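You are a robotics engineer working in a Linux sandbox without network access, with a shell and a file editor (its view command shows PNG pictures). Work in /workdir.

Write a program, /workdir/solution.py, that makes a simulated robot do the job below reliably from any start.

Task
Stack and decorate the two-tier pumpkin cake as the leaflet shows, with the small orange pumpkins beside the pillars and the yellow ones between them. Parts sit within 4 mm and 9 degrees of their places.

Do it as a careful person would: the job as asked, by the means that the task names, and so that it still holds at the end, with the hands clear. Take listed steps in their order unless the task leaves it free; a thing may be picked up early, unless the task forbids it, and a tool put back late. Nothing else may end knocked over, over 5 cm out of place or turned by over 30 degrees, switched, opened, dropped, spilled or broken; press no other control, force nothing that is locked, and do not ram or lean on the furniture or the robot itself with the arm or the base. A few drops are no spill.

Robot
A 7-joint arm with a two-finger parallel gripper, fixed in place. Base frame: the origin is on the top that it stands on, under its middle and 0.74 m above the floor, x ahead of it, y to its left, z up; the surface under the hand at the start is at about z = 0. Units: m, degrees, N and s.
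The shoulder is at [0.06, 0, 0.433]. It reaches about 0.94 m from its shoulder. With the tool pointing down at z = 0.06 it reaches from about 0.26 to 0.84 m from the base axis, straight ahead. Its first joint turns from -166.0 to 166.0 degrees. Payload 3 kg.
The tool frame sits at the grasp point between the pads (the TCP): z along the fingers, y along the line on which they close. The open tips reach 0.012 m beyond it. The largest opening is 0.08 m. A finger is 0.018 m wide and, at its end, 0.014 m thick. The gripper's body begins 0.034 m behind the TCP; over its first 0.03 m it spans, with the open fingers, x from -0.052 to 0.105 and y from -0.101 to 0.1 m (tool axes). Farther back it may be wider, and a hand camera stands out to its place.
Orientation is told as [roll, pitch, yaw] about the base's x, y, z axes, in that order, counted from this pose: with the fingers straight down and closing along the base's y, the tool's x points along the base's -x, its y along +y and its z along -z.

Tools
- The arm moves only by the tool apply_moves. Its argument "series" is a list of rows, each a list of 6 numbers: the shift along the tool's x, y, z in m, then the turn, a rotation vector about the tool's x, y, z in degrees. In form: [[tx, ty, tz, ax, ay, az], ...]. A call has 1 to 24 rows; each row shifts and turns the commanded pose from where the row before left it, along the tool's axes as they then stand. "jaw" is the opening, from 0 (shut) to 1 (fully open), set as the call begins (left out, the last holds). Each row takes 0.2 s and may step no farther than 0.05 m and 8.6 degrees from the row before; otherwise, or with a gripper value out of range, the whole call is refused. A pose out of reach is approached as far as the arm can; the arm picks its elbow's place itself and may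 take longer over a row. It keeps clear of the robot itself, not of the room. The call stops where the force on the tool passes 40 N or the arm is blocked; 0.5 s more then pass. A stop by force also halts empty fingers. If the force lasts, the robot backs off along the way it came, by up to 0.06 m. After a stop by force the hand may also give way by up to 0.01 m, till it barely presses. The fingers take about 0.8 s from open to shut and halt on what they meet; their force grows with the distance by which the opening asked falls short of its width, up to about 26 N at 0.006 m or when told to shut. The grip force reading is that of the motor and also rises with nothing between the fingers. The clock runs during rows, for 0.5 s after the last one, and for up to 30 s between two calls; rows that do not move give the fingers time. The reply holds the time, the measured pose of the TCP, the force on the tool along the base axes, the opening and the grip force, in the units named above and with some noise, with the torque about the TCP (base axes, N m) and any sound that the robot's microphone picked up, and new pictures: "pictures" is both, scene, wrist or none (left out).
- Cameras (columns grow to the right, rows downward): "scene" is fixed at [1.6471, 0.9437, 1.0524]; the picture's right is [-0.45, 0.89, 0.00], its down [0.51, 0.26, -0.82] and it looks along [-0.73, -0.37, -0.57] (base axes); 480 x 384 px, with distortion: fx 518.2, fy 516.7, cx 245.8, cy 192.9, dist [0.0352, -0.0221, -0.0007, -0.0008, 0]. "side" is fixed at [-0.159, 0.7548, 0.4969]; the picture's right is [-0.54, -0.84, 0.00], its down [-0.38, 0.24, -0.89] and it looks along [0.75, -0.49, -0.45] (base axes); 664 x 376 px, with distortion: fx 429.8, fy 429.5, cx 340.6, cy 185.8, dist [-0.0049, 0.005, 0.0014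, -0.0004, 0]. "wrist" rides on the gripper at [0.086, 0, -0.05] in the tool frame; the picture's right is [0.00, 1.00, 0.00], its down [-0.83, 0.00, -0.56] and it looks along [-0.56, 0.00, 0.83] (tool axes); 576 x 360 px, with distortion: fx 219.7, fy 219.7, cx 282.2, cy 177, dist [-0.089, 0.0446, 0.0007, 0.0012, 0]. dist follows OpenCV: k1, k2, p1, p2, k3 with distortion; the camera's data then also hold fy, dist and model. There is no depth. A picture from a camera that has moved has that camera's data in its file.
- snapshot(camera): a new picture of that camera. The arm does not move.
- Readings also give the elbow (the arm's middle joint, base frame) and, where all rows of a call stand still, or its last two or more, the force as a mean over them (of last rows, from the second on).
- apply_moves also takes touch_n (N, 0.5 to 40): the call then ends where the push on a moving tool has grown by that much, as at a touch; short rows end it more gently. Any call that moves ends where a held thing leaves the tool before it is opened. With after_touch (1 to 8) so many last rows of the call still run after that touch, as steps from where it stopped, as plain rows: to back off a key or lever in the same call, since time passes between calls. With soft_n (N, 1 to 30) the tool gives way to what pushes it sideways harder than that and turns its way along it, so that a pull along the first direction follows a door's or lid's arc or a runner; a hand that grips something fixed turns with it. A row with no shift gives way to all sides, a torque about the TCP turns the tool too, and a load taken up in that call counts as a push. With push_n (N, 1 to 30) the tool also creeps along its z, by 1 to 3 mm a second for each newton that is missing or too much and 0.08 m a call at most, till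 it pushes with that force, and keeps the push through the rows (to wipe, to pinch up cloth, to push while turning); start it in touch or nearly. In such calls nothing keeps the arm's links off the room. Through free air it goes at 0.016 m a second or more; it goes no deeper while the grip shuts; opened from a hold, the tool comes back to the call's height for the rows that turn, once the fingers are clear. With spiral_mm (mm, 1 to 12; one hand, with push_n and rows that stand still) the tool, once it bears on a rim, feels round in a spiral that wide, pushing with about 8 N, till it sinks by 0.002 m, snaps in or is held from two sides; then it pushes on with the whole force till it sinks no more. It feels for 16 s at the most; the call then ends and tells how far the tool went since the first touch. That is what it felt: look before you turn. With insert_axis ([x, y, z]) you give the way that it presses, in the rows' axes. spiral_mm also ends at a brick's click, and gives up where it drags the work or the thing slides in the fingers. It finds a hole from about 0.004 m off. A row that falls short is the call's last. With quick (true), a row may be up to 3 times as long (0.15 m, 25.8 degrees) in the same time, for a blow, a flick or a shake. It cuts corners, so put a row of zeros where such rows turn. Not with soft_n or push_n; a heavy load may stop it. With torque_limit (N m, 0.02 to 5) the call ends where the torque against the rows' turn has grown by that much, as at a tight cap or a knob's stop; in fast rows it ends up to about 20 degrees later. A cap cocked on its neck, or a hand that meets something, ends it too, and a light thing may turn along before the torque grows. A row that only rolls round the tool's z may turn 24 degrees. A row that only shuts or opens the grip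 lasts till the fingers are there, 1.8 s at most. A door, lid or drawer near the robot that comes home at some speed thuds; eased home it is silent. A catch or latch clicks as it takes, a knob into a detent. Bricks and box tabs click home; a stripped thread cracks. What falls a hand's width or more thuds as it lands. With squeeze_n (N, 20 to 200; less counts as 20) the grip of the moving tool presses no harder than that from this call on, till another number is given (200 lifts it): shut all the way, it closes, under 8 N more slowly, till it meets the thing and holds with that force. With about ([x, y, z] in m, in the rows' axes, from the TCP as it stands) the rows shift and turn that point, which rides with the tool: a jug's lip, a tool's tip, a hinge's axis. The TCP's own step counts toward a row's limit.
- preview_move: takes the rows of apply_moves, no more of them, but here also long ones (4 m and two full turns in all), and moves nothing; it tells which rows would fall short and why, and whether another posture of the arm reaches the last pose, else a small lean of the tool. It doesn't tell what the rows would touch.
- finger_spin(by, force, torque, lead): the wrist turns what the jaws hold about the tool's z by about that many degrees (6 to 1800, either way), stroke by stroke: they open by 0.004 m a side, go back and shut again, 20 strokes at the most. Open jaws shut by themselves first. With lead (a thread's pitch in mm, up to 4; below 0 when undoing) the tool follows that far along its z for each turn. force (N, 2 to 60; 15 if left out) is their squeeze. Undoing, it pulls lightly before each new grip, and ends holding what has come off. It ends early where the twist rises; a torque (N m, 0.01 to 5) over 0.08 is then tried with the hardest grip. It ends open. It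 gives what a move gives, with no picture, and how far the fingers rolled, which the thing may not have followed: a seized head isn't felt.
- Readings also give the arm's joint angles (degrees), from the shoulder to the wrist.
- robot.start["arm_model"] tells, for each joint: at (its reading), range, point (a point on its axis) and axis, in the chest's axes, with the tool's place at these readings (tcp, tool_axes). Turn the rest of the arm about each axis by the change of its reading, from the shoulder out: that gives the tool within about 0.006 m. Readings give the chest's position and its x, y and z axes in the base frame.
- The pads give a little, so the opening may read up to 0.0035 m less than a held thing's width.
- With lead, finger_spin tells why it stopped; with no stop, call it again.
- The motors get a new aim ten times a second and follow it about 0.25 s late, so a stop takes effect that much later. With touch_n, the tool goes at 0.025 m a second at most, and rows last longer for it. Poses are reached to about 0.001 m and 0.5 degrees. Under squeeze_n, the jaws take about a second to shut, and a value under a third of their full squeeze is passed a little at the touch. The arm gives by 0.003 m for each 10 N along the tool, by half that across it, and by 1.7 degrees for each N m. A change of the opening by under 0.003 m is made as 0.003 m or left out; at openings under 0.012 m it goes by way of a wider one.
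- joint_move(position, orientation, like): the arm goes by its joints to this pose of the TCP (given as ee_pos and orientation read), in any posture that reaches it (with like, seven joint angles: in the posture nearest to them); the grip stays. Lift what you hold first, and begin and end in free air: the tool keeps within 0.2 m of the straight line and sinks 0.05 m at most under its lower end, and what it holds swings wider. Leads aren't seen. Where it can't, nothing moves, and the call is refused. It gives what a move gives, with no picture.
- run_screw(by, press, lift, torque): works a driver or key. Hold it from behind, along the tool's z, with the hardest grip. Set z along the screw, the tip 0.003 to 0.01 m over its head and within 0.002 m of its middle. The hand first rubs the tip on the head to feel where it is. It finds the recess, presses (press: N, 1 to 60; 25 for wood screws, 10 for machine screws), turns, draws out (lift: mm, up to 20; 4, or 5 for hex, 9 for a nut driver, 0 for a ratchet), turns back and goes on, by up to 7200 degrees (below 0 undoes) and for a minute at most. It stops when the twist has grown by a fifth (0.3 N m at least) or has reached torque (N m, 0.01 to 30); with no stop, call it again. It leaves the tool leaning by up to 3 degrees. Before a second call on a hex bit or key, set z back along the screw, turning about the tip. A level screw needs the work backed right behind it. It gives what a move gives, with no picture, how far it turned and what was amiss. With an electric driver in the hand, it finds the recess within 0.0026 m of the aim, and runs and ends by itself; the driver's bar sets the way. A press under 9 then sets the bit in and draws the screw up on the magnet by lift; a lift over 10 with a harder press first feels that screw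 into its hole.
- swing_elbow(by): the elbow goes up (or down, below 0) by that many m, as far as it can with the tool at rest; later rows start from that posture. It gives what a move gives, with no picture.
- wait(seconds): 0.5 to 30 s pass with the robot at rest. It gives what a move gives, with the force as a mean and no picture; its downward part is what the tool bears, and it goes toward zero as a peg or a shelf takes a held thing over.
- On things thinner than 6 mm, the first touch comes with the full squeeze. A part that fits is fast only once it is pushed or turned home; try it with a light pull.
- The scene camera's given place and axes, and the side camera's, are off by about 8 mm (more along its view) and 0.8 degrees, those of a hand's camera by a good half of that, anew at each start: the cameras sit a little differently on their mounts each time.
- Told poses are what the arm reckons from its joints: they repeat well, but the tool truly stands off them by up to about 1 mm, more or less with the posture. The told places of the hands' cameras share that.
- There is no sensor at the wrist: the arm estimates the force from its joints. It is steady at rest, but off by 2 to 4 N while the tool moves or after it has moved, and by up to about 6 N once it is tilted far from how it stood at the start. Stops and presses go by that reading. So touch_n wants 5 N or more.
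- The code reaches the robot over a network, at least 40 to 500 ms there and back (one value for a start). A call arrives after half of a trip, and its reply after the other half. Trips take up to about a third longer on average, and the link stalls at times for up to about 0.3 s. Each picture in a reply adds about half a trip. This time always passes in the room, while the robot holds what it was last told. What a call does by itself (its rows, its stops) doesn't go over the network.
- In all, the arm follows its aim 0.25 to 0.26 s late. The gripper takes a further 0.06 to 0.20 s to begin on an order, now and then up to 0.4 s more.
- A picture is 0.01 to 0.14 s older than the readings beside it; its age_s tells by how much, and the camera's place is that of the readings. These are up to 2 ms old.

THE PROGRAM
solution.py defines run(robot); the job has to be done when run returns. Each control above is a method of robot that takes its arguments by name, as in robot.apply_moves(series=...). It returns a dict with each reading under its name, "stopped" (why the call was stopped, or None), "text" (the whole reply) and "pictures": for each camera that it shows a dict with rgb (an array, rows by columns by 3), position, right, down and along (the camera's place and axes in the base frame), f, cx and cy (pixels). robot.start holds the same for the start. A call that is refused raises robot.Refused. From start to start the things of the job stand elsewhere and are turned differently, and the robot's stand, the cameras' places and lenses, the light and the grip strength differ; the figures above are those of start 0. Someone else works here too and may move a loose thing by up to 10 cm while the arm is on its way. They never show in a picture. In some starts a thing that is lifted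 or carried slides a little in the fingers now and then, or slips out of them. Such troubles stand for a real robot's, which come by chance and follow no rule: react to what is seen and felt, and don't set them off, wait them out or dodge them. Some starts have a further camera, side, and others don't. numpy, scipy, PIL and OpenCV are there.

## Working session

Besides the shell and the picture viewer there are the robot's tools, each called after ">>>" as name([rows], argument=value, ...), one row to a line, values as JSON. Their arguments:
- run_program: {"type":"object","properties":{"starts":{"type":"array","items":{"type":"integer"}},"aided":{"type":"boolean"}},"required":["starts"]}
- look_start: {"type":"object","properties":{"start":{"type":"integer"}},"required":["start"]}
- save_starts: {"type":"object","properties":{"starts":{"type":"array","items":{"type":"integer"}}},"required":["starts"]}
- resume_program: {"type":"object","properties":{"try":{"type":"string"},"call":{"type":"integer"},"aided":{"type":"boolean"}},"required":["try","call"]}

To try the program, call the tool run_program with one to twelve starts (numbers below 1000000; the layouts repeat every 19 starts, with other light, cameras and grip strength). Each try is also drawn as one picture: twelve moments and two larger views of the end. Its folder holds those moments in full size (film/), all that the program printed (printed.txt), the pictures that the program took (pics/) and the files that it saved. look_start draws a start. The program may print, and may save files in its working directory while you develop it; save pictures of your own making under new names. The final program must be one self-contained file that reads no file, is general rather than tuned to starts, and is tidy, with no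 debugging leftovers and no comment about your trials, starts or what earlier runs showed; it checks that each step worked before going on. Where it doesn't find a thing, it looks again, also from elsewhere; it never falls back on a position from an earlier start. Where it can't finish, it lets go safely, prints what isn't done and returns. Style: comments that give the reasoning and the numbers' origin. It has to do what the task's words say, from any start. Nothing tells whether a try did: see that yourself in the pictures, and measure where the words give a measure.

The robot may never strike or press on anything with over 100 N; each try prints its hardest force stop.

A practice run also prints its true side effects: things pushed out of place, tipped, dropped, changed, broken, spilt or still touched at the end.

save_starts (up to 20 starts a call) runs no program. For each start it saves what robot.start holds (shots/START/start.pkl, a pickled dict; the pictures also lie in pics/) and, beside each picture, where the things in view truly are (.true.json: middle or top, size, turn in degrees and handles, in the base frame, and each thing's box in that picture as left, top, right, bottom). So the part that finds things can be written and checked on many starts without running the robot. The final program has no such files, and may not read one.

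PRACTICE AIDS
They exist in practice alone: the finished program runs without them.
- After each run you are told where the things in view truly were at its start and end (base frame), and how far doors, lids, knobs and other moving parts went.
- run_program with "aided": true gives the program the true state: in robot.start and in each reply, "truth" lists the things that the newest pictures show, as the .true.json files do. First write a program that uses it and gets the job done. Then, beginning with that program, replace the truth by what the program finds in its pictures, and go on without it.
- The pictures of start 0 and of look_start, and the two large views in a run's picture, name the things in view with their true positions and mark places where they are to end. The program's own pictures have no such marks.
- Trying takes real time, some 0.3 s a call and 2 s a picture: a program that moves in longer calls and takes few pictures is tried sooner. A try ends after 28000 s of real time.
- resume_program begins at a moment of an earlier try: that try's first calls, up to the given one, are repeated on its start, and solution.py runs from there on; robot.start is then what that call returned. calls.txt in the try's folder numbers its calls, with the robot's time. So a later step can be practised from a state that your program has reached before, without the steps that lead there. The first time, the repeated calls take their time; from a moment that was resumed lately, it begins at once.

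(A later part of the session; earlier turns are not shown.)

>>> run_program(starts=[289,290,291,292,293,294,295,296,297,298,299,22], aided=true)

```text
start 289: the program ran to its end; ended at 680 s after 495 calls; force stops 0; side effects: none; picture: runs/218_start289/film.png
truly, at the start (base frame, m): cake pillar middle [0.699, 0.398, 0.07], turned 180.0 degrees; cake pillar middle [0.764, 0.398, 0.07], turned 180.0 degrees; cake pillar middle [0.829, 0.397, 0.07], turned 180.0 degrees; small sugar pumpkin middle [0.262, 0.381, 0.036], turned 177.0 degrees; small sugar pumpkin middle [0.197, 0.384, 0.036], turned 177.0 degrees; small sugar pumpkin middle [0.194, 0.319, 0.036], turned 177.0 degrees; small sugar pumpkin middle [0.259, 0.316, 0.036], turned 177.0 degrees; small sugar pumpkin middle [0.132, 0.387, 0.036], turned 177.0 degrees; small sugar pumpkin middle [0.129, 0.322, 0.036], turned 177.0 degrees; small cake tier middle [0.763, 0.248, 0.073], turned 180.0 degrees; large sugar pumpkin middle [0.23, 0.223, 0.041], turned 177.0 degrees; cinnamon stick middle [0.145, 0.227, 0.032], turned 177.0 degrees; large cake tier middle [0.465, 0.255, 0.039], turned -180.0 degrees; cake leaflet middle [0.504, -0.032, 0.133], turned 176.0 degrees; tier board middle [0.763, 0.283, 0.026], turned 180.0 degrees; decoration board middle [0.192, 0.274, 0.017], turned 177.0 degrees
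truly, at the end (base frame, m): cake pillar middle [0.504, 0.277, 0.07], turned -99.0 degrees; cake pillar middle [0.426, 0.277, 0.07], turned -105.0 degrees; cake pillar middle [0.465, 0.21, 0.07], turned -120.0 degrees; small sugar pumpkin middle [0.535, 0.296, 0.08], turned 107.0 degrees; small sugar pumpkin middle [0.465, 0.336, 0.08], turned -172.0 degrees; small sugar pumpkin middle [0.465, 0.174, 0.08], turned -18.0 degrees; small sugar pumpkin middle [0.394, 0.215, 0.08], turned 163.0 degrees; small sugar pumpkin middle [0.395, 0.296, 0.08], turned -152.0 degrees; small sugar pumpkin middle [0.535, 0.214, 0.08], turned 43.0 degrees; small cake tier middle [0.464, 0.255, 0.148], turned -60.0 degrees; large sugar pumpkin middle [0.464, 0.255, 0.188], turned 112.0 degrees; cinnamon stick middle [0.465, 0.255, 0.221], turned -175.0 degrees; large cake tier middle [0.465, 0.255, 0.039], turned -180.0 degrees; cake leaflet middle [0.504, -0.032, 0.133], turned 176.0 degrees; decoration board middle [0.192, 0.274, 0.017], turned 177.0 degrees; tier board middle [0.763, 0.283, 0.026], turned 180.0 degrees

start 290: the program ran to its end; ended at 830 s after 506 calls; force stops 0; side effects: none; picture: runs/218_start290/film.png
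truly, at the start (base frame, m): cake pillar middle [0.706, 0.359, 0.07], turned -179.0 degrees; cake pillar middle [0.771, 0.36, 0.07], turned -179.0 degrees; cake pillar middle [0.836, 0.362, 0.07], turned -179.0 degrees; small sugar pumpkin middle [0.221, 0.42, 0.036], turned -168.0 degrees; small sugar pumpkin middle [0.157, 0.407, 0.036], turned -168.0 degrees; small sugar pumpkin middle [0.17, 0.343, 0.036], turned -168.0 degrees; small sugar pumpkin middle [0.234, 0.356, 0.036], turned -168.0 degrees; small sugar pumpkin middle [0.093, 0.394, 0.036], turned -168.0 degrees; small sugar pumpkin middle [0.106, 0.33, 0.036], turned -168.0 degrees; small cake tier middle [0.775, 0.211, 0.073], turned -179.0 degrees; large sugar pumpkin middle [0.228, 0.258, 0.041], turned -168.0 degrees; cinnamon stick middle [0.145, 0.241, 0.032], turned -168.0 degrees; decoration board middle [0.179, 0.299, 0.017], turned -168.0 degrees
truly, at the end (base frame, m): cake pillar middle [0.504, 0.278, 0.07], turned -96.0 degrees; cake pillar middle [0.426, 0.278, 0.07], turned -103.0 degrees; cake pillar middle [0.466, 0.21, 0.07], turned -124.0 degrees; small sugar pumpkin middle [0.536, 0.296, 0.08], turned 107.0 degrees; small sugar pumpkin middle [0.395, 0.215, 0.08], turned 152.0 degrees; small sugar pumpkin middle [0.465, 0.174, 0.08], turned -18.0 degrees; small sugar pumpkin middle [0.465, 0.336, 0.08], turned -158.0 degrees; small sugar pumpkin middle [0.395, 0.295, 0.08], turned -154.0 degrees; small sugar pumpkin middle [0.536, 0.215, 0.08], turned 178.0 degrees; small cake tier middle [0.465, 0.256, 0.148], turned -60.0 degrees; large sugar pumpkin middle [0.465, 0.255, 0.188], turned 161.0 degrees; cinnamon stick middle [0.465, 0.255, 0.221], turned -137.0 degrees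; large cake tier middle [0.465, 0.255, 0.039], turned -180.0 degrees; cake leaflet middle [0.494, -0.033, 0.133], turned 177.0 degrees; decoration board middle [0.179, 0.299, 0.017], turned -169.0 degrees; tier board middle [0.774, 0.246, 0.026], turned -179.0 degrees
TROUBLE pick the yellow pumpkin is not in the fingers

start 291: the program ran to its end; ended at 756 s after 500 calls; force stops 0; side effects: none; picture: runs/218_start291/film.png
truly, at the start (base frame, m): cake pillar middle [0.676, 0.378, 0.07], turned -177.0 degrees; cake pillar middle [0.741, 0.381, 0.07], turned -177.0 degrees; cake pillar middle [0.805, 0.385, 0.07], turned -177.0 degrees; small sugar pumpkin middle [0.255, 0.394, 0.036], turned -174.0 degrees; small sugar pumpkin middle [0.19, 0.387, 0.036], turned -174.0 degrees; small sugar pumpkin middle [0.197, 0.322, 0.036], turned -174.0 degrees; small sugar pumpkin middle [0.262, 0.33, 0.036], turned -174.0 degrees; small sugar pumpkin middle [0.126, 0.38, 0.036], turned -174.0 degrees; small sugar pumpkin middle [0.133, 0.315, 0.036], turned -174.0 degrees; small cake tier middle [0.749, 0.232, 0.073], turned -177.0 degrees; large sugar pumpkin middle [0.248, 0.232, 0.041], turned -174.0 degrees; cinnamon stick middle [0.163, 0.223, 0.032], turned -174.0 degrees; large cake tier middle [0.465, 0.255, 0.039], turned -180.0 degrees; decoration board middle [0.203, 0.278, 0.017], turned -174.0 degrees; cake leaflet middle [0.462, -0.028, 0.133], turned 179.0 degrees
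truly, at the end (base frame, m): cake pillar middle [0.426, 0.277, 0.07], turned -94.0 degrees; cake pillar middle [0.465, 0.21, 0.07], turned -119.0 degrees; cake pillar middle [0.504, 0.278, 0.07], turned -111.0 degrees; small sugar pumpkin middle [0.395, 0.295, 0.08], turned 171.0 degrees; small sugar pumpkin middle [0.395, 0.214, 0.08], turned 156.0 degrees; small sugar pumpkin middle [0.535, 0.295, 0.08], turned 152.0 degrees; small sugar pumpkin middle [0.535, 0.214, 0.08], turned 142.0 degrees; small sugar pumpkin middle [0.465, 0.174, 0.08], turned 37.0 degrees; small sugar pumpkin middle [0.465, 0.336, 0.08], turned 151.0 degrees; small cake tier middle [0.464, 0.255, 0.148], turned -60.0 degrees; large sugar pumpkin middle [0.464, 0.255, 0.188], turned 122.0 degrees; cinnamon stick middle [0.463, 0.253, 0.221], turned 126.0 degrees; large cake tier middle [0.465, 0.255, 0.039], turned 180.0 degrees; cake leaflet middle [0.462, -0.028, 0.133], turned 179.0 degrees; tier board middle [0.747, 0.266, 0.026], turned -177.0 degrees; decoration board middle [0.203, 0.278, 0.017], turned -174.0 degrees

start 292: the program ran to its end; ended at 794 s after 509 calls; force stops 0; side effects: none; picture: runs/218_start292/film.png
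truly, at the start (base frame, m): cake pillar middle [0.664, 0.368, 0.07], turned -169.0 degrees; cake pillar middle [0.728, 0.381, 0.07], turned -169.0 degrees; cake pillar middle [0.791, 0.394, 0.07], turned -169.0 degrees; small sugar pumpkin middle [0.207, 0.406, 0.036], turned -164.0 degrees; small sugar pumpkin middle [0.145, 0.388, 0.036], turned -164.0 degrees; small sugar pumpkin middle [0.163, 0.326, 0.036], turned -164.0 degrees; small sugar pumpkin middle [0.226, 0.344, 0.036], turned -164.0 degrees; small sugar pumpkin middle [0.083, 0.37, 0.036], turned -164.0 degrees; small sugar pumpkin middle [0.101, 0.307, 0.036], turned -164.0 degrees; small cake tier middle [0.757, 0.234, 0.073], turned -169.0 degrees; large sugar pumpkin middle [0.228, 0.246, 0.041], turned -164.0 degrees; cinnamon stick middle [0.147, 0.222, 0.032], turned -164.0 degrees; large cake tier middle [0.465, 0.255, 0.039], turned -180.0 degrees; cake leaflet middle [0.436, -0.031, 0.133], turned -174.0 degrees; tier board middle [0.75, 0.268, 0.026], turned -169.0 degrees; decoration board middle [0.176, 0.282, 0.017], turned -164.0 degrees
truly, at the end (base frame, m): cake pillar middle [0.465, 0.21, 0.07], turned -48.0 degrees; cake pillar middle [0.504, 0.278, 0.07], turned -126.0 degrees; cake pillar middle [0.426, 0.277, 0.07], turned -79.0 degrees; small sugar pumpkin middle [0.465, 0.174, 0.08], turned 32.0 degrees; small sugar pumpkin middle [0.535, 0.214, 0.08], turned 105.0 degrees; small sugar pumpkin middle [0.395, 0.295, 0.08], turned 166.0 degrees; small sugar pumpkin middle [0.465, 0.336, 0.08], turned -153.0 degrees; small sugar pumpkin middle [0.535, 0.295, 0.08], turned 172.0 degrees; small sugar pumpkin middle [0.395, 0.214, 0.08], turned 91.0 degrees; small cake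 tier middle [0.464, 0.256, 0.148], turned -60.0 degrees; large sugar pumpkin middle [0.464, 0.256, 0.188], turned 116.0 degrees; cinnamon stick middle [0.463, 0.256, 0.221], turned -151.0 degrees; large cake tier middle [0.465, 0.255, 0.039], turned -180.0 degrees; cake leaflet middle [0.436, -0.031, 0.133], turned -174.0 degrees; tier board middle [0.75, 0.268, 0.026], turned -169.0 degrees; decoration board middle [0.176, 0.282, 0.017], turned -164.0 degrees

start 293: the program ran to its end; ended at 761 s after 503 calls; force stops 0; side effects: none; picture: runs/218_start293/film.png
truly, at the start (base frame, m): cake pillar middle [0.686, 0.39, 0.07], turned 174.0 degrees; cake pillar middle [0.75, 0.383, 0.07], turned 174.0 degrees; cake pillar middle [0.815, 0.376, 0.07], turned 174.0 degrees; small sugar pumpkin middle [0.258, 0.399, 0.036], turned 172.0 degrees; small sugar pumpkin middle [0.194, 0.408, 0.036], turned 172.0 degrees; small sugar pumpkin middle [0.185, 0.343, 0.036], turned 172.0 degrees; small sugar pumpkin middle [0.249, 0.334, 0.036], turned 172.0 degrees; small sugar pumpkin middle [0.13, 0.416, 0.036], turned 172.0 degrees; small sugar pumpkin middle [0.121, 0.352, 0.036], turned 172.0 degrees; small cake tier middle [0.734, 0.234, 0.073], turned 174.0 degrees; large sugar pumpkin middle [0.212, 0.244, 0.041], turned 172.0 degrees; cinnamon stick middle [0.128, 0.255, 0.032], turned 172.0 degrees; large cake tier middle [0.465, 0.255, 0.039], turned -180.0 degrees; cake leaflet middle [0.448, -0.025, 0.133], turned 177.0 degrees; tier board middle [0.738, 0.268, 0.026], turned 174.0 degrees; decoration board middle [0.179, 0.299, 0.017], turned 172.0 degrees
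truly, at the end (base frame, m): cake pillar middle [0.427, 0.278, 0.07], turned -123.0 degrees; cake pillar middle [0.466, 0.211, 0.07], turned -112.0 degrees; cake pillar middle [0.505, 0.278, 0.07], turned -105.0 degrees; small sugar pumpkin middle [0.395, 0.295, 0.08], turned 174.0 degrees; small sugar pumpkin middle [0.395, 0.214, 0.08], turned 142.0 degrees; small sugar pumpkin middle [0.535, 0.296, 0.08], turned 137.0 degrees; small sugar pumpkin middle [0.535, 0.214, 0.08], turned 112.0 degrees; small sugar pumpkin middle [0.465, 0.174, 0.08], turned 19.0 degrees; small sugar pumpkin middle [0.465, 0.336, 0.08], turned -159.0 degrees; small cake tier middle [0.465, 0.255, 0.148], turned -60.0 degrees; large sugar pumpkin middle [0.465, 0.256, 0.188], turned 92.0 degrees; cinnamon stick middle [0.465, 0.256, 0.221], turned 130.0 degrees; large cake tier middle [0.465, 0.255, 0.039], turned 180.0 degrees; cake leaflet middle [0.448, -0.025, 0.133], turned 177.0 degrees; tier board middle [0.738, 0.268, 0.026], turned 174.0 degrees; decoration board middle [0.179, 0.299, 0.017], turned 172.0 degrees

start 294: the program ran to its end; ended at 671 s after 496 calls; force stops 0; side effects: none; picture: runs/218_start294/film.png
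truly, at the start (base frame, m): cake pillar middle [0.726, -0.249, 0.07], turned 131.0 degrees; cake pillar middle [0.769, -0.297, 0.07], turned 131.0 degrees; cake pillar middle [0.812, -0.346, 0.07], turned 131.0 degrees; small sugar pumpkin middle [0.419, 0.075, 0.036], turned 138.0 degrees; small sugar pumpkin middle [0.371, 0.119, 0.036], turned 138.0 degrees; small sugar pumpkin middle [0.327, 0.071, 0.036], turned 138.0 degrees; small sugar pumpkin middle [0.375, 0.027, 0.036], turned 138.0 degrees; small sugar pumpkin middle [0.323, 0.163, 0.036], turned 138.0 degrees; small sugar pumpkin middle [0.279, 0.115, 0.036], turned 138.0 degrees; small cake tier middle [0.657, -0.397, 0.073], turned 131.0 degrees; large sugar pumpkin middle [0.293, -0.026, 0.041], turned 138.0 degrees; cinnamon stick middle [0.23, 0.031, 0.032], turned 138.0 degrees; decoration board middle [0.297, 0.037, 0.017], turned 138.0 degrees; large cake tier middle [0.474, -0.184, 0.039], turned 135.0 degrees
truly, at the end (base frame, m): cake pillar middle [0.462, -0.14, 0.07], turned -105.0 degrees; cake pillar middle [0.442, -0.216, 0.07], turned -177.0 degrees; cake pillar middle [0.517, -0.196, 0.07], turned -164.0 degrees; small sugar pumpkin middle [0.452, -0.106, 0.08], turned 173.0 degrees; small sugar pumpkin middle [0.395, -0.163, 0.08], turned 99.0 degrees; small sugar pumpkin middle [0.552, -0.205, 0.08], turned 173.0 degrees; small sugar pumpkin middle [0.495, -0.262, 0.08], turned 123.0 degrees; small sugar pumpkin middle [0.417, -0.241, 0.08], turned -93.0 degrees; small sugar pumpkin middle [0.531, -0.127, 0.08], turned 123.0 degrees; small cake tier middle [0.473, -0.183, 0.148], turned -105.0 degrees; large sugar pumpkin middle [0.473, -0.183, 0.188], turned 178.0 degrees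; cinnamon stick middle [0.472, -0.183, 0.221], turned 154.0 degrees; large cake tier middle [0.474, -0.184, 0.039], turned 135.0 degrees; cake leaflet middle [0.262, -0.368, 0.133], turned 142.0 degrees; tier board middle [0.683, -0.374, 0.026], turned 131.0 degrees; decoration board middle [0.297, 0.037, 0.017], turned 138.0 degrees

start 295: the program ran to its end; ended at 957 s after 516 calls; force stops 0; side effects: none; picture: runs/218_start295/film.png
truly, at the start (base frame, m): cake pillar middle [0.707, 0.389, 0.07], turned 168.0 degrees; cake pillar middle [0.77, 0.376, 0.07], turned 168.0 degrees; cake pillar middle [0.834, 0.363, 0.07], turned 168.0 degrees; small sugar pumpkin middle [0.231, 0.419, 0.036], turned -170.0 degrees; small sugar pumpkin middle [0.167, 0.407, 0.036], turned -170.0 degrees; small sugar pumpkin middle [0.178, 0.343, 0.036], turned -170.0 degrees; small sugar pumpkin middle [0.242, 0.355, 0.036], turned -170.0 degrees; small sugar pumpkin middle [0.103, 0.396, 0.036], turned -170.0 degrees; small sugar pumpkin middle [0.114, 0.332, 0.036], turned -170.0 degrees; small cake tier middle [0.74, 0.229, 0.073], turned 168.0 degrees; large sugar pumpkin middle [0.234, 0.257, 0.041], turned -170.0 degrees; cinnamon stick middle [0.15, 0.242, 0.032], turned -170.0 degrees; decoration board middle [0.186, 0.299, 0.017], turned -170.0 degrees; large cake tier middle [0.465, 0.255, 0.039], turned -180.0 degrees
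truly, at the end (base frame, m): cake pillar middle [0.504, 0.278, 0.07], turned -137.0 degrees; cake pillar middle [0.426, 0.278, 0.07], turned -83.0 degrees; cake pillar middle [0.465, 0.21, 0.07], turned -130.0 degrees; small sugar pumpkin middle [0.535, 0.295, 0.08], turned 105.0 degrees; small sugar pumpkin middle [0.395, 0.214, 0.08], turned 160.0 degrees; small sugar pumpkin middle [0.465, 0.174, 0.08], turned -4.0 degrees; small sugar pumpkin middle [0.465, 0.336, 0.08], turned -155.0 degrees; small sugar pumpkin middle [0.395, 0.295, 0.08], turned -111.0 degrees; small sugar pumpkin middle [0.536, 0.214, 0.08], turned 176.0 degrees; small cake tier middle [0.464, 0.255, 0.148], turned -60.0 degrees; large sugar pumpkin middle [0.464, 0.255, 0.188], turned 159.0 degrees; cinnamon stick middle [0.464, 0.254, 0.221], turned 142.0 degrees; large cake tier middle [0.465, 0.255, 0.039], turned 180.0 degrees; cake leaflet middle [0.445, -0.028, 0.133], turned -178.0 degrees; tier board middle [0.747, 0.263, 0.026], turned 168.0 degrees; decoration board middle [0.186, 0.299, 0.017], turned -170.0 degrees

start 296: the program ran to its end; ended at 722 s after 506 calls; force stops 0; side effects: none; picture: runs/218_start296/film.png
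truly, at the start (base frame, m): cake pillar middle [0.687, 0.38, 0.07], turned -169.0 degrees; cake pillar middle [0.751, 0.393, 0.07], turned -169.0 degrees; cake pillar middle [0.814, 0.406, 0.07], turned -169.0 degrees; small sugar pumpkin middle [0.223, 0.401, 0.036], turned -174.0 degrees; small sugar pumpkin middle [0.158, 0.394, 0.036], turned -174.0 degrees; small sugar pumpkin middle [0.165, 0.329, 0.036], turned -174.0 degrees; small sugar pumpkin middle [0.23, 0.336, 0.036], turned -174.0 degrees; small sugar pumpkin middle [0.093, 0.387, 0.036], turned -174.0 degrees; small sugar pumpkin middle [0.1, 0.322, 0.036], turned -174.0 degrees; small cake tier middle [0.781, 0.246, 0.073], turned -169.0 degrees; large sugar pumpkin middle [0.215, 0.239, 0.041], turned -174.0 degrees; cinnamon stick middle [0.13, 0.23, 0.032], turned -174.0 degrees; cake leaflet middle [0.449, -0.026, 0.133], turned 178.0 degrees; large cake tier middle [0.465, 0.255, 0.039], turned -180.0 degrees
truly, at the end (base frame, m): cake pillar middle [0.465, 0.211, 0.07], turned -82.0 degrees; cake pillar middle [0.504, 0.278, 0.07], turned -116.0 degrees; cake pillar middle [0.426, 0.277, 0.07], turned -123.0 degrees; small sugar pumpkin middle [0.465, 0.175, 0.08], turned 38.0 degrees; small sugar pumpkin middle [0.535, 0.214, 0.08], turned 81.0 degrees; small sugar pumpkin middle [0.395, 0.296, 0.08], turned 174.0 degrees; small sugar pumpkin middle [0.464, 0.336, 0.08], turned -164.0 degrees; small sugar pumpkin middle [0.535, 0.295, 0.08], turned 146.0 degrees; small sugar pumpkin middle [0.395, 0.214, 0.08], turned 66.0 degrees; small cake tier middle [0.464, 0.256, 0.148], turned -60.0 degrees; large sugar pumpkin middle [0.463, 0.256, 0.188], turned 106.0 degrees; cinnamon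 stick middle [0.464, 0.255, 0.221], turned -173.0 degrees; large cake tier middle [0.465, 0.255, 0.039], turned -180.0 degrees; cake leaflet middle [0.449, -0.026, 0.133], turned 178.0 degrees; decoration board middle [0.17, 0.285, 0.017], turned -174.0 degrees; tier board middle [0.774, 0.281, 0.026], turned -168.0 degrees

start 297: the program ran to its end; ended at 688 s after 493 calls; force stops 0; side effects: none; picture: runs/218_start297/film.png
truly, at the start (base frame, m): cake pillar middle [0.702, 0.316, 0.07], turned 179.0 degrees; cake pillar middle [0.767, 0.315, 0.07], turned 179.0 degrees; cake pillar middle [0.832, 0.315, 0.07], turned 179.0 degrees; small sugar pumpkin middle [0.264, 0.366, 0.036], turned -178.0 degrees; small sugar pumpkin middle [0.199, 0.364, 0.036], turned -178.0 degrees; small sugar pumpkin middle [0.202, 0.299, 0.036], turned -178.0 degrees; small sugar pumpkin middle [0.267, 0.302, 0.036], turned -178.0 degrees; small sugar pumpkin middle [0.134, 0.362, 0.036], turned -178.0 degrees; small sugar pumpkin middle [0.137, 0.297, 0.036], turned -178.0 degrees; small cake tier middle [0.766, 0.165, 0.073], turned 179.0 degrees; large sugar pumpkin middle [0.245, 0.206, 0.041], turned -178.0 degrees; cinnamon stick middle [0.16, 0.203, 0.032], turned -178.0 degrees; large cake tier middle [0.465, 0.205, 0.039], turned -180.0 degrees; decoration board middle [0.203, 0.254, 0.017], turned -178.0 degrees
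truly, at the end (base frame, m): cake pillar middle [0.426, 0.228, 0.07], turned -136.0 degrees; cake pillar middle [0.465, 0.161, 0.07], turned -110.0 degrees; cake pillar middle [0.504, 0.227, 0.07], turned -116.0 degrees; small sugar pumpkin middle [0.395, 0.245, 0.08], turned -148.0 degrees; small sugar pumpkin middle [0.396, 0.165, 0.08], turned 153.0 degrees; small sugar pumpkin middle [0.535, 0.245, 0.08], turned -173.0 degrees; small sugar pumpkin middle [0.535, 0.165, 0.08], turned 122.0 degrees; small sugar pumpkin middle [0.465, 0.124, 0.08], turned 32.0 degrees; small sugar pumpkin middle [0.465, 0.285, 0.08], turned -148.0 degrees; small cake tier middle [0.464, 0.206, 0.148], turned -60.0 degrees; large sugar pumpkin middle [0.464, 0.206, 0.188], turned -143.0 degrees; cinnamon stick middle [0.464, 0.205, 0.221], turned 143.0 degrees; large cake tier middle [0.465, 0.205, 0.039], turned -180.0 degrees; cake leaflet middle [0.483, -0.079, 0.133], turned 178.0 degrees; tier board middle [0.766, 0.2, 0.026], turned 179.0 degrees; decoration board middle [0.203, 0.254, 0.017], turned -178.0 degrees

start 298: the program ran to its end; ended at 1123 s after 651 calls; force stops 0; side effects: none; picture: runs/218_start298/film.png
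truly, at the start (base frame, m): cake pillar middle [0.664, 0.392, 0.07], turned 176.0 degrees; cake pillar middle [0.728, 0.387, 0.07], turned 176.0 degrees; cake pillar middle [0.793, 0.382, 0.07], turned 176.0 degrees; small sugar pumpkin middle [0.259, 0.391, 0.036], turned 175.0 degrees; small sugar pumpkin middle [0.194, 0.396, 0.036], turned 175.0 degrees; small sugar pumpkin middle [0.189, 0.331, 0.036], turned 175.0 degrees; small sugar pumpkin middle [0.253, 0.326, 0.036], turned 175.0 degrees; small sugar pumpkin middle [0.129, 0.402, 0.036], turned 175.0 degrees; small sugar pumpkin middle [0.124, 0.337, 0.036], turned 175.0 degrees; small cake tier middle [0.717, 0.237, 0.073], turned 176.0 degrees; large sugar pumpkin middle [0.221, 0.233, 0.041], turned 175.0 degrees; cinnamon stick middle [0.136, 0.24, 0.032], turned 175.0 degrees; cake leaflet middle [0.473, -0.028, 0.133], turned 180.0 degrees; large cake tier middle [0.465, 0.255, 0.039], turned -180.0 degrees; tier board middle [0.719, 0.272, 0.026], turned 176.0 degrees
truly, at the end (base frame, m): cake pillar middle [0.504, 0.278, 0.07], turned -140.0 degrees; cake pillar middle [0.426, 0.278, 0.07], turned -94.0 degrees; cake pillar middle [0.465, 0.211, 0.07], turned -99.0 degrees; small sugar pumpkin middle [0.535, 0.295, 0.08], turned 106.0 degrees; small sugar pumpkin middle [0.465, 0.336, 0.08], turned -173.0 degrees; small sugar pumpkin middle [0.465, 0.174, 0.08], turned -4.0 degrees; small sugar pumpkin middle [0.395, 0.215, 0.08], turned 146.0 degrees; small sugar pumpkin middle [0.395, 0.296, 0.08], turned -109.0 degrees; small sugar pumpkin middle [0.535, 0.215, 0.08], turned 144.0 degrees; small cake tier middle [0.465, 0.255, 0.148], turned -60.0 degrees; large sugar pumpkin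 middle [0.612, 0.145, 0.024], turned -31.0 degrees; cinnamon stick middle [0.136, 0.24, 0.032], turned 175.0 degrees; tier board middle [0.718, 0.273, 0.026], turned 176.0 degrees; large cake tier middle [0.465, 0.255, 0.039], turned -180.0 degrees; cake leaflet middle [0.473, -0.028, 0.133], turned 180.0 degrees
TROUBLE come_over the yellow pumpkin is not in the fingers
TROUBLE come_over the large pumpkin is not in the fingers
TROUBLE pick_up the large pumpkin could not be taken the right way round
TROUBLE pick_up the large pumpkin could not be taken the right way round
TROUBLE pick_up the large pumpkin could not be taken the right way round
TROUBLE pick_up the large pumpkin could not be taken the right way round
TROUBLE pick_up the large pumpkin could not be taken the right way round
TROUBLE set_in the large pumpkin stuck in its hole
Stopped: the large pumpkin stuck in its hole. Not done: large pumpkin, cinnamon stick

start 299: the program ran to its end; ended at 717 s after 507 calls; force stops 0; side effects: none; picture: runs/218_start299/film.png
truly, at the start (base frame, m): cake pillar middle [0.699, 0.346, 0.07], turned -156.0 degrees; cake pillar middle [0.758, 0.373, 0.07], turned -156.0 degrees; cake pillar middle [0.817, 0.4, 0.07], turned -156.0 degrees; small sugar pumpkin middle [0.231, 0.382, 0.036], turned -179.0 degrees; small sugar pumpkin middle [0.166, 0.38, 0.036], turned -179.0 degrees; small sugar pumpkin middle [0.167, 0.315, 0.036], turned -179.0 degrees; small sugar pumpkin middle [0.232, 0.317, 0.036], turned -179.0 degrees; small sugar pumpkin middle [0.101, 0.379, 0.036], turned -179.0 degrees; small sugar pumpkin middle [0.102, 0.314, 0.036], turned -179.0 degrees; small cake tier middle [0.82, 0.237, 0.073], turned -156.0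 degrees; large sugar pumpkin middle [0.208, 0.221, 0.041], turned -179.0 degrees; cinnamon stick middle [0.123, 0.22, 0.032], turned -179.0 degrees; decoration board middle [0.168, 0.27, 0.017], turned -179.0 degrees; large cake tier middle [0.465, 0.255, 0.039], turned -180.0 degrees
truly, at the end (base frame, m): cake pillar middle [0.504, 0.277, 0.07], turned -60.0 degrees; cake pillar middle [0.426, 0.277, 0.07], turned -91.0 degrees; cake pillar middle [0.465, 0.21, 0.07], turned -111.0 degrees; small sugar pumpkin middle [0.535, 0.295, 0.08], turned 141.0 degrees; small sugar pumpkin middle [0.465, 0.336, 0.08], turned -173.0 degrees; small sugar pumpkin middle [0.465, 0.174, 0.08], turned -14.0 degrees; small sugar pumpkin middle [0.394, 0.214, 0.08], turned 151.0 degrees; small sugar pumpkin middle [0.395, 0.296, 0.08], turned -150.0 degrees; small sugar pumpkin middle [0.536, 0.214, 0.08], turned 45.0 degrees; small cake tier middle [0.464, 0.255, 0.148], turned -60.0 degrees; large sugar pumpkin middle [0.464, 0.255, 0.188], turned -164.0 degrees; cinnamon stick middle [0.464, 0.256, 0.221], turned -168.0 degrees; large cake tier middle [0.465, 0.255, 0.039], turned -180.0 degrees; cake leaflet middle [0.456, -0.033, 0.133], turned 177.0 degrees; decoration board middle [0.167, 0.27, 0.017], turned -179.0 degrees; tier board middle [0.806, 0.269, 0.026], turned -156.0 degrees

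start 22: the program ran to its end; ended at 666 s after 490 calls; force stops 0; side effects: none; picture: runs/218_start22/film.png
truly, at the start (base frame, m): cake pillar middle [0.659, 0.374, 0.07], turned -175.0 degrees; cake pillar middle [0.724, 0.38, 0.07], turned -175.0 degrees; cake pillar middle [0.789, 0.385, 0.07], turned -175.0 degrees; small sugar pumpkin middle [0.244, 0.382, 0.036], turned -170.0 degrees; small sugar pumpkin middle [0.18, 0.371, 0.036], turned -170.0 degrees; small sugar pumpkin middle [0.191, 0.307, 0.036], turned -170.0 degrees; small sugar pumpkin middle [0.255, 0.318, 0.036], turned -170.0 degrees; small sugar pumpkin middle [0.116, 0.36, 0.036], turned -170.0 degrees; small sugar pumpkin middle [0.127, 0.296, 0.036], turned -170.0 degrees; small cake tier middle [0.736, 0.23, 0.073], turned -175.0 degrees; large sugar pumpkin middle [0.247, 0.22, 0.041], turned -170.0 degrees; cinnamon stick middle [0.164, 0.206, 0.032], turned -170.0 degrees; large cake tier middle [0.465, 0.255, 0.039], turned -180.0 degrees; decoration board middle [0.199, 0.263, 0.017], turned -170.0 degrees
truly, at the end (base frame, m): cake pillar middle [0.503, 0.278, 0.07], turned -133.0 degrees; cake pillar middle [0.464, 0.21, 0.07], turned -32.0 degrees; cake pillar middle [0.426, 0.278, 0.07], turned -98.0 degrees; small sugar pumpkin middle [0.465, 0.174, 0.08], turned 4.0 degrees; small sugar pumpkin middle [0.535, 0.215, 0.08], turned 101.0 degrees; small sugar pumpkin middle [0.395, 0.295, 0.08], turned 176.0 degrees; small sugar pumpkin middle [0.465, 0.336, 0.08], turned -149.0 degrees; small sugar pumpkin middle [0.535, 0.295, 0.08], turned 177.0 degrees; small sugar pumpkin middle [0.395, 0.215, 0.08], turned 100.0 degrees; small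 cake tier middle [0.465, 0.255, 0.148], turned 180.0 degrees; large sugar pumpkin middle [0.465, 0.255, 0.188], turned -149.0 degrees; cinnamon stick middle [0.465, 0.256, 0.221], turned 174.0 degrees; large cake tier middle [0.465, 0.255, 0.039], turned 180.0 degrees; cake leaflet middle [0.487, -0.025, 0.133], turned -176.0 degrees; tier board middle [0.733, 0.265, 0.026], turned -175.0 degrees; decoration board middle [0.199, 0.263, 0.017], turned -170.0 degrees
```

```bash
cd /workdir; ls runs/218_start298 | head -80; cut -c1-220 runs/218_start298/log.txt | tail -120
```

```text
all.txt
calls.txt
film
film.png
log.txt
pics
printed.txt
s000_overview.pkl
s001_calibrate.pkl
s002_calibrate.pkl
s003_calibrate.pkl
s004_calibrate.pkl
s005_lookatboards.pkl
s006_lookatboards.pkl
s007_lookatboards.pkl
s008_pick.pkl
s009_sightheldpart.pkl
s010_setin.pkl
s011_pick.pkl
s012_sightheldpart.pkl
s013_setin.pkl
s014_pick.pkl
s015_sightheldpart.pkl
s016_setin.pkl
s017_pick.pkl
s018_sightheldpart.pkl
s019_setin.pkl
s020_pick.pkl
s021_sightheldpart.pkl
s022_setin.pkl
s023_pick.pkl
s024_sightheldpart.pkl
s025_setin.pkl
s026_pick.pkl
s027_sightheldpart.pkl
s028_setin.pkl
s029_pick.pkl
s030_sightheldpart.pkl
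s031_setin.pkl
s032_pick.pkl
s033_fallencandidates.pkl
s034_inspect.pkl
s035_inspect.pkl
s036_inspect.pkl
s037_sightheldpart.pkl
s038_setin.pkl
s039_locatecake.pkl
s040_measuretier.pkl
s041_measuretier.pkl
s042_scooptier.pkl
s043_sightheldtier.pkl
s044_sightheldtier.pkl
s045_sightheldtier.pkl
s046_sightheldtier.pkl
s047_sightheldtier.pkl
s048_seattier.pkl
s049_pick.pkl
s050_checkholders.pkl
s051_fallencandidates.pkl
s052_inspect.pkl
s053_inspect.pkl
s054_inspect.pkl
s055_fallencandidates.pkl
s056_inspect.pkl
s057_inspect.pkl
s058_inspect.pkl
s059_fallencandidates.pkl
s060_inspect.pkl
s061_inspect.pkl
s062_inspect.pkl
s063_fallencandidates.pkl
s064_inspect.pkl
s065_inspect.pkl
s066_inspect.pkl
s067_fallencandidates.pkl
s068_inspect.pkl
s069_inspect.pkl
s070_inspect.pkl
s071_fallencandidates.pkl
s072_inspect.pkl
    0 c0 glance Disc(middle=array([0.5, 0.3, 0. ]), yaw=0.0) Pose(middle=array([0.5, 0.1, 0. ]), yaw=np.float64(-88.375))
    3 c2 overview [458.1 250.    0. ] [461.6  66.3   0. ] [95, 121]
   22 c10 calibrate [ -4.1   7.    5.9   2.2   2.1 -10.2] [464.7 255.8   0. ] 29.9
   35 c16 look_at_boards [] 11 True pics 8
   46 c24 pick pillar 0.0156 [  28.   51.    2.   79.   16.   56. -114.]
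   52 c29 come_over (array([0.6, 0.5, 0.1]), 1) slid [-0.1  0.   0.2] [0. 0. 0.]
   84 c49 set_in [ 0.3 -0.3] [0.012, 0.127] 0
   96 c57 pick pillar 0.0151 [  27.   61.    1.   61.   16.   60. -102.]
  109 c68 come_over (array([-0.4, -0. ,  0.3]), 0) slid [ 1.7  0.1 -0.2] [0. 0. 0.]
  139 c86 set_in [-0.7 -0.4] [0.012, 0.127] 0
  152 c94 pick pillar 0.0151 [ 26.  70.  -1.  46.  15.  55. -57.]
  163 c103 come_over (array([ 0.8,  0.2, -0. ]), 0) slid [-0.3 -0.3 -0.1] [0. 0. 0.]
  193 c121 set_in [0.4 0.2] [0.012, 0.127] 0
  209 c130 pick orange pumpkin 0.0242 [ 64.  31.  -1. 137. -31.  24. -27.]
  219 c140 come_over (array([ 1.3, -1.6,  0.5]), 0) slid [-1.   0.9  2.3] [0. 0. 0.]
  242 c157 set_in [ 0.1 -1.3] [0.058, 0.102] 0
  255 c165 pick orange pumpkin 0.0242 [ 75.  29.   4. 142.  17.  23.  18.]
  265 c175 come_over (array([ 0.7, -0.5,  1.3]), 0) slid [-0.   0.3 -0.9] [0. 0. 0.]
  288 c192 set_in [ 0.4 -0.4] [0.058, 0.102] 0
  299 c200 pick orange pumpkin 0.0242 [ 69.  26.  -2. 150. -39.  17. -14.]
  311 c211 come_over (array([-0.5, -0. , -0.4]), 0) slid [0.9 0.4 2.3] [0. 0. 0.]
  335 c228 set_in [ 0.4 -0.8] [0.058, 0.102] 0
  351 c238 pick yellow pumpkin 0.0244 [ 70.  30.   1. 138.   5.  27.   6.]
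  360 c247 come_over (array([ 0.5, -0.8,  0.7]), 0) slid [ 0.4  1.  -0.2] [0. 0. 0.]
  383 c264 set_in [ 0.3 -0.8] [0.058, 0.102] 0
  395 c272 pick yellow pumpkin 0.0242 [ 59.  27.   0. 146.  -2.  22.   1.]
  402 c279 come_over (array([-0.3, -1.3,  1.4]), 0) slid [ 1.   1.1 -1.5] [0. 0. 0.]
  425 c296 set_in [ 0.5 -0.4] [0.058, 0.102] 0
  436 c304 pick yellow pumpkin 0.0242 [ 75.  25.   6. 152.  50.  14.  16.]
  436 c305    STOP joint_move the held thing left the tool; the commanded pose is now the measured o [1.0, 1.7, 1.6]
  438 c305 TROUBLE in come_over the yellow pumpkin is not in the fingers pic 32
  438 c305 back_off 
  438 c305 check_holders False 2
  456 c313 find_fallen yellow pumpkin (array([157.2, 308.8,  22.7]), 'err', array([-0.2,  0.2, -0.7]), 'tilt', 65, 66, 'share', np.float64(0.97))
  475 c322 pick_up 0.0242 23 [12.5 -0.2 29.8]
  504 c334 come_over (array([ 1.2, -0.2, -0. ]), 1) slid [-1.  -0.2  0.7] [0. 0. 0.]
  529 c353 set_in [ 0.2 -0.3] [0.058, 0.102] 0
  533 c355 locate_cake [463.9 256.2   0. ] 150.1
  539 c358 measure_tier [ 0.6 -0.4  0. ] 85.5 ([0.717, 0.237, 0.073], 176.0, 0)
  560 c369 measure_tier [-7.1 -3.6  0. ] 85.5 ([0.709, 0.234, 0.073], 175.0, 0)
  604 c398 sandwich_force 0.0475 0.0478 3.3
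  606 c400 sight_held_tier [ -0.5 -26.7  42.6] [-0.  57.3  0.5] 69 0.0481 3.9 ([0.723, 0.243, 0.083], 173.0, 18) [ 18.  48.  -2. 111. 158.  53. -81.]
  608 c402 sight_held_tier [ -0.5 -26.5  42.4] [-0.  57.3  0.5] 69 0.0481 4.1 ([0.723, 0.243, 0.091], 174.0, 17) [ 18.  48.  -2. 112. 158.  54. -81.]
  612 c404 sight_held_tier [ -0.3 -26.9  42.4] [-0.  57.3  0.5] 69 0.0481 4.0 ([0.724, 0.243, 0.111], 174.0, 14) [ 17.  46.  -2. 114. 158.  58. -81.]
  615 c406 sight_held_tier [ -0.1 -26.6  42.3] [-0.1 57.3  0.6] 69 0.0481 4.0 ([0.724, 0.244, 0.211], 174.0, 14) [ 17.  32.  -2. 120. 156.  50. -78.]
  639 c415 sight_held_tier [ -1.3 -29.   42.8] [-0.1 57.2  3.5] 69 0.0481 4.2 ([0.453, 0.26, 0.219], -63.0, 23) [ 18.  42.  -4.  95.  37. 107. -67.]
  661 c430 stack_tier [0.464, 0.255, 0.148] -60.0 0
  676 c440 pick large pumpkin 0.0445 [ 54.  22.   1. 156.  -6.  27.   1.]
  676 c441    STOP joint_move the held thing left the tool; the commanded pose is now the measured o [0.6, -0.3, -0.5]
  678 c441 TROUBLE in come_over the large pumpkin is not in the fingers pic 49
  678 c441 back_off 
  683 c444 check_holders False 1
  709 c452 find_fallen large pumpkin (array([144.9, 279.4,  40. ]), 'err', array([ 0.1, -0.4, -1. ]), 'tilt', 179, 180, 'share', np.float64(0.97))
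  772 c486 put_back 
  772 c486 TROUBLE in pick_up the large pumpkin could not be taken the right way round pic 54
  772 c486 back_off 
  772 c486 check_holders False 1
  792 c494 find_fallen large pumpkin (array([730.2, 355.7,  40.7]), 'err', array([ 0.8,  2.3, -1.7]), 'tilt', 163, 148, 'share', np.float64(0.79))
  841 c514 put_back 
  841 c514 TROUBLE in pick_up the large pumpkin could not be taken the right way round pic 58
  841 c514 back_off 
  841 c514 check_holders False 1
  861 c522 find_fallen large pumpkin (array([677.2, 157.1,  39.2]), 'err', array([ 0.8, -1.1, -0.2]), 'tilt', 180, 180, 'share', np.float64(0.98))
  902 c542 put_back 
  902 c542 TROUBLE in pick_up the large pumpkin could not be taken the right way round pic 62
  902 c542 back_off 
  902 c542 check_holders False 1
  921 c550 find_fallen large pumpkin (array([677.4, 319.5,  40.4]), 'err', array([ 2.6, -1.5, -1.4]), 'tilt', 155, 147, 'share', np.float64(0.9))
  959 c566 put_back 
  959 c566 TROUBLE in pick_up the large pumpkin could not be taken the right way round pic 66
  959 c566 back_off 
  959 c566 check_holders False 1
  978 c574 find_fallen large pumpkin (array([717.2, 355.4,  40.5]), 'err', array([-0.2,  0.6, -1.5]), 'tilt', 155, 147, 'share', np.float64(0.97))
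 1020 c592 put_back 
 1020 c592 TROUBLE in pick_up the large pumpkin could not be taken the right way round pic 70
 1020 c592 back_off 
 1020 c592 check_holders False 1
 1040 c600 find_fallen large pumpkin (array([655.5, 354.5,  33.2]), 'err', array([ 0.5, -0.5, -1.2]), 'tilt', 84, 84, 'share', np.float64(0.96))
 1056 c609 pick_up 0.0429 48 [28.   0.1 24.6]
 1081 c623 come_over (array([-1. ,  0.1, -0.3]), 9) slid [-4.  -0.   4.3] [ 6.5 -0.3 -6.1]
 1099 c637    STOP apply_moves stopped in row 4: the force on the tool changed by as much as was aske [0.6, 0.7, 5.1]
 1102 c638 TROUBLE in set_in the large pumpkin stuck in its hole pic 76
 1104 c639 back_off 
 1123 c651 put_back 
 1123 c651 END cpu 146
```

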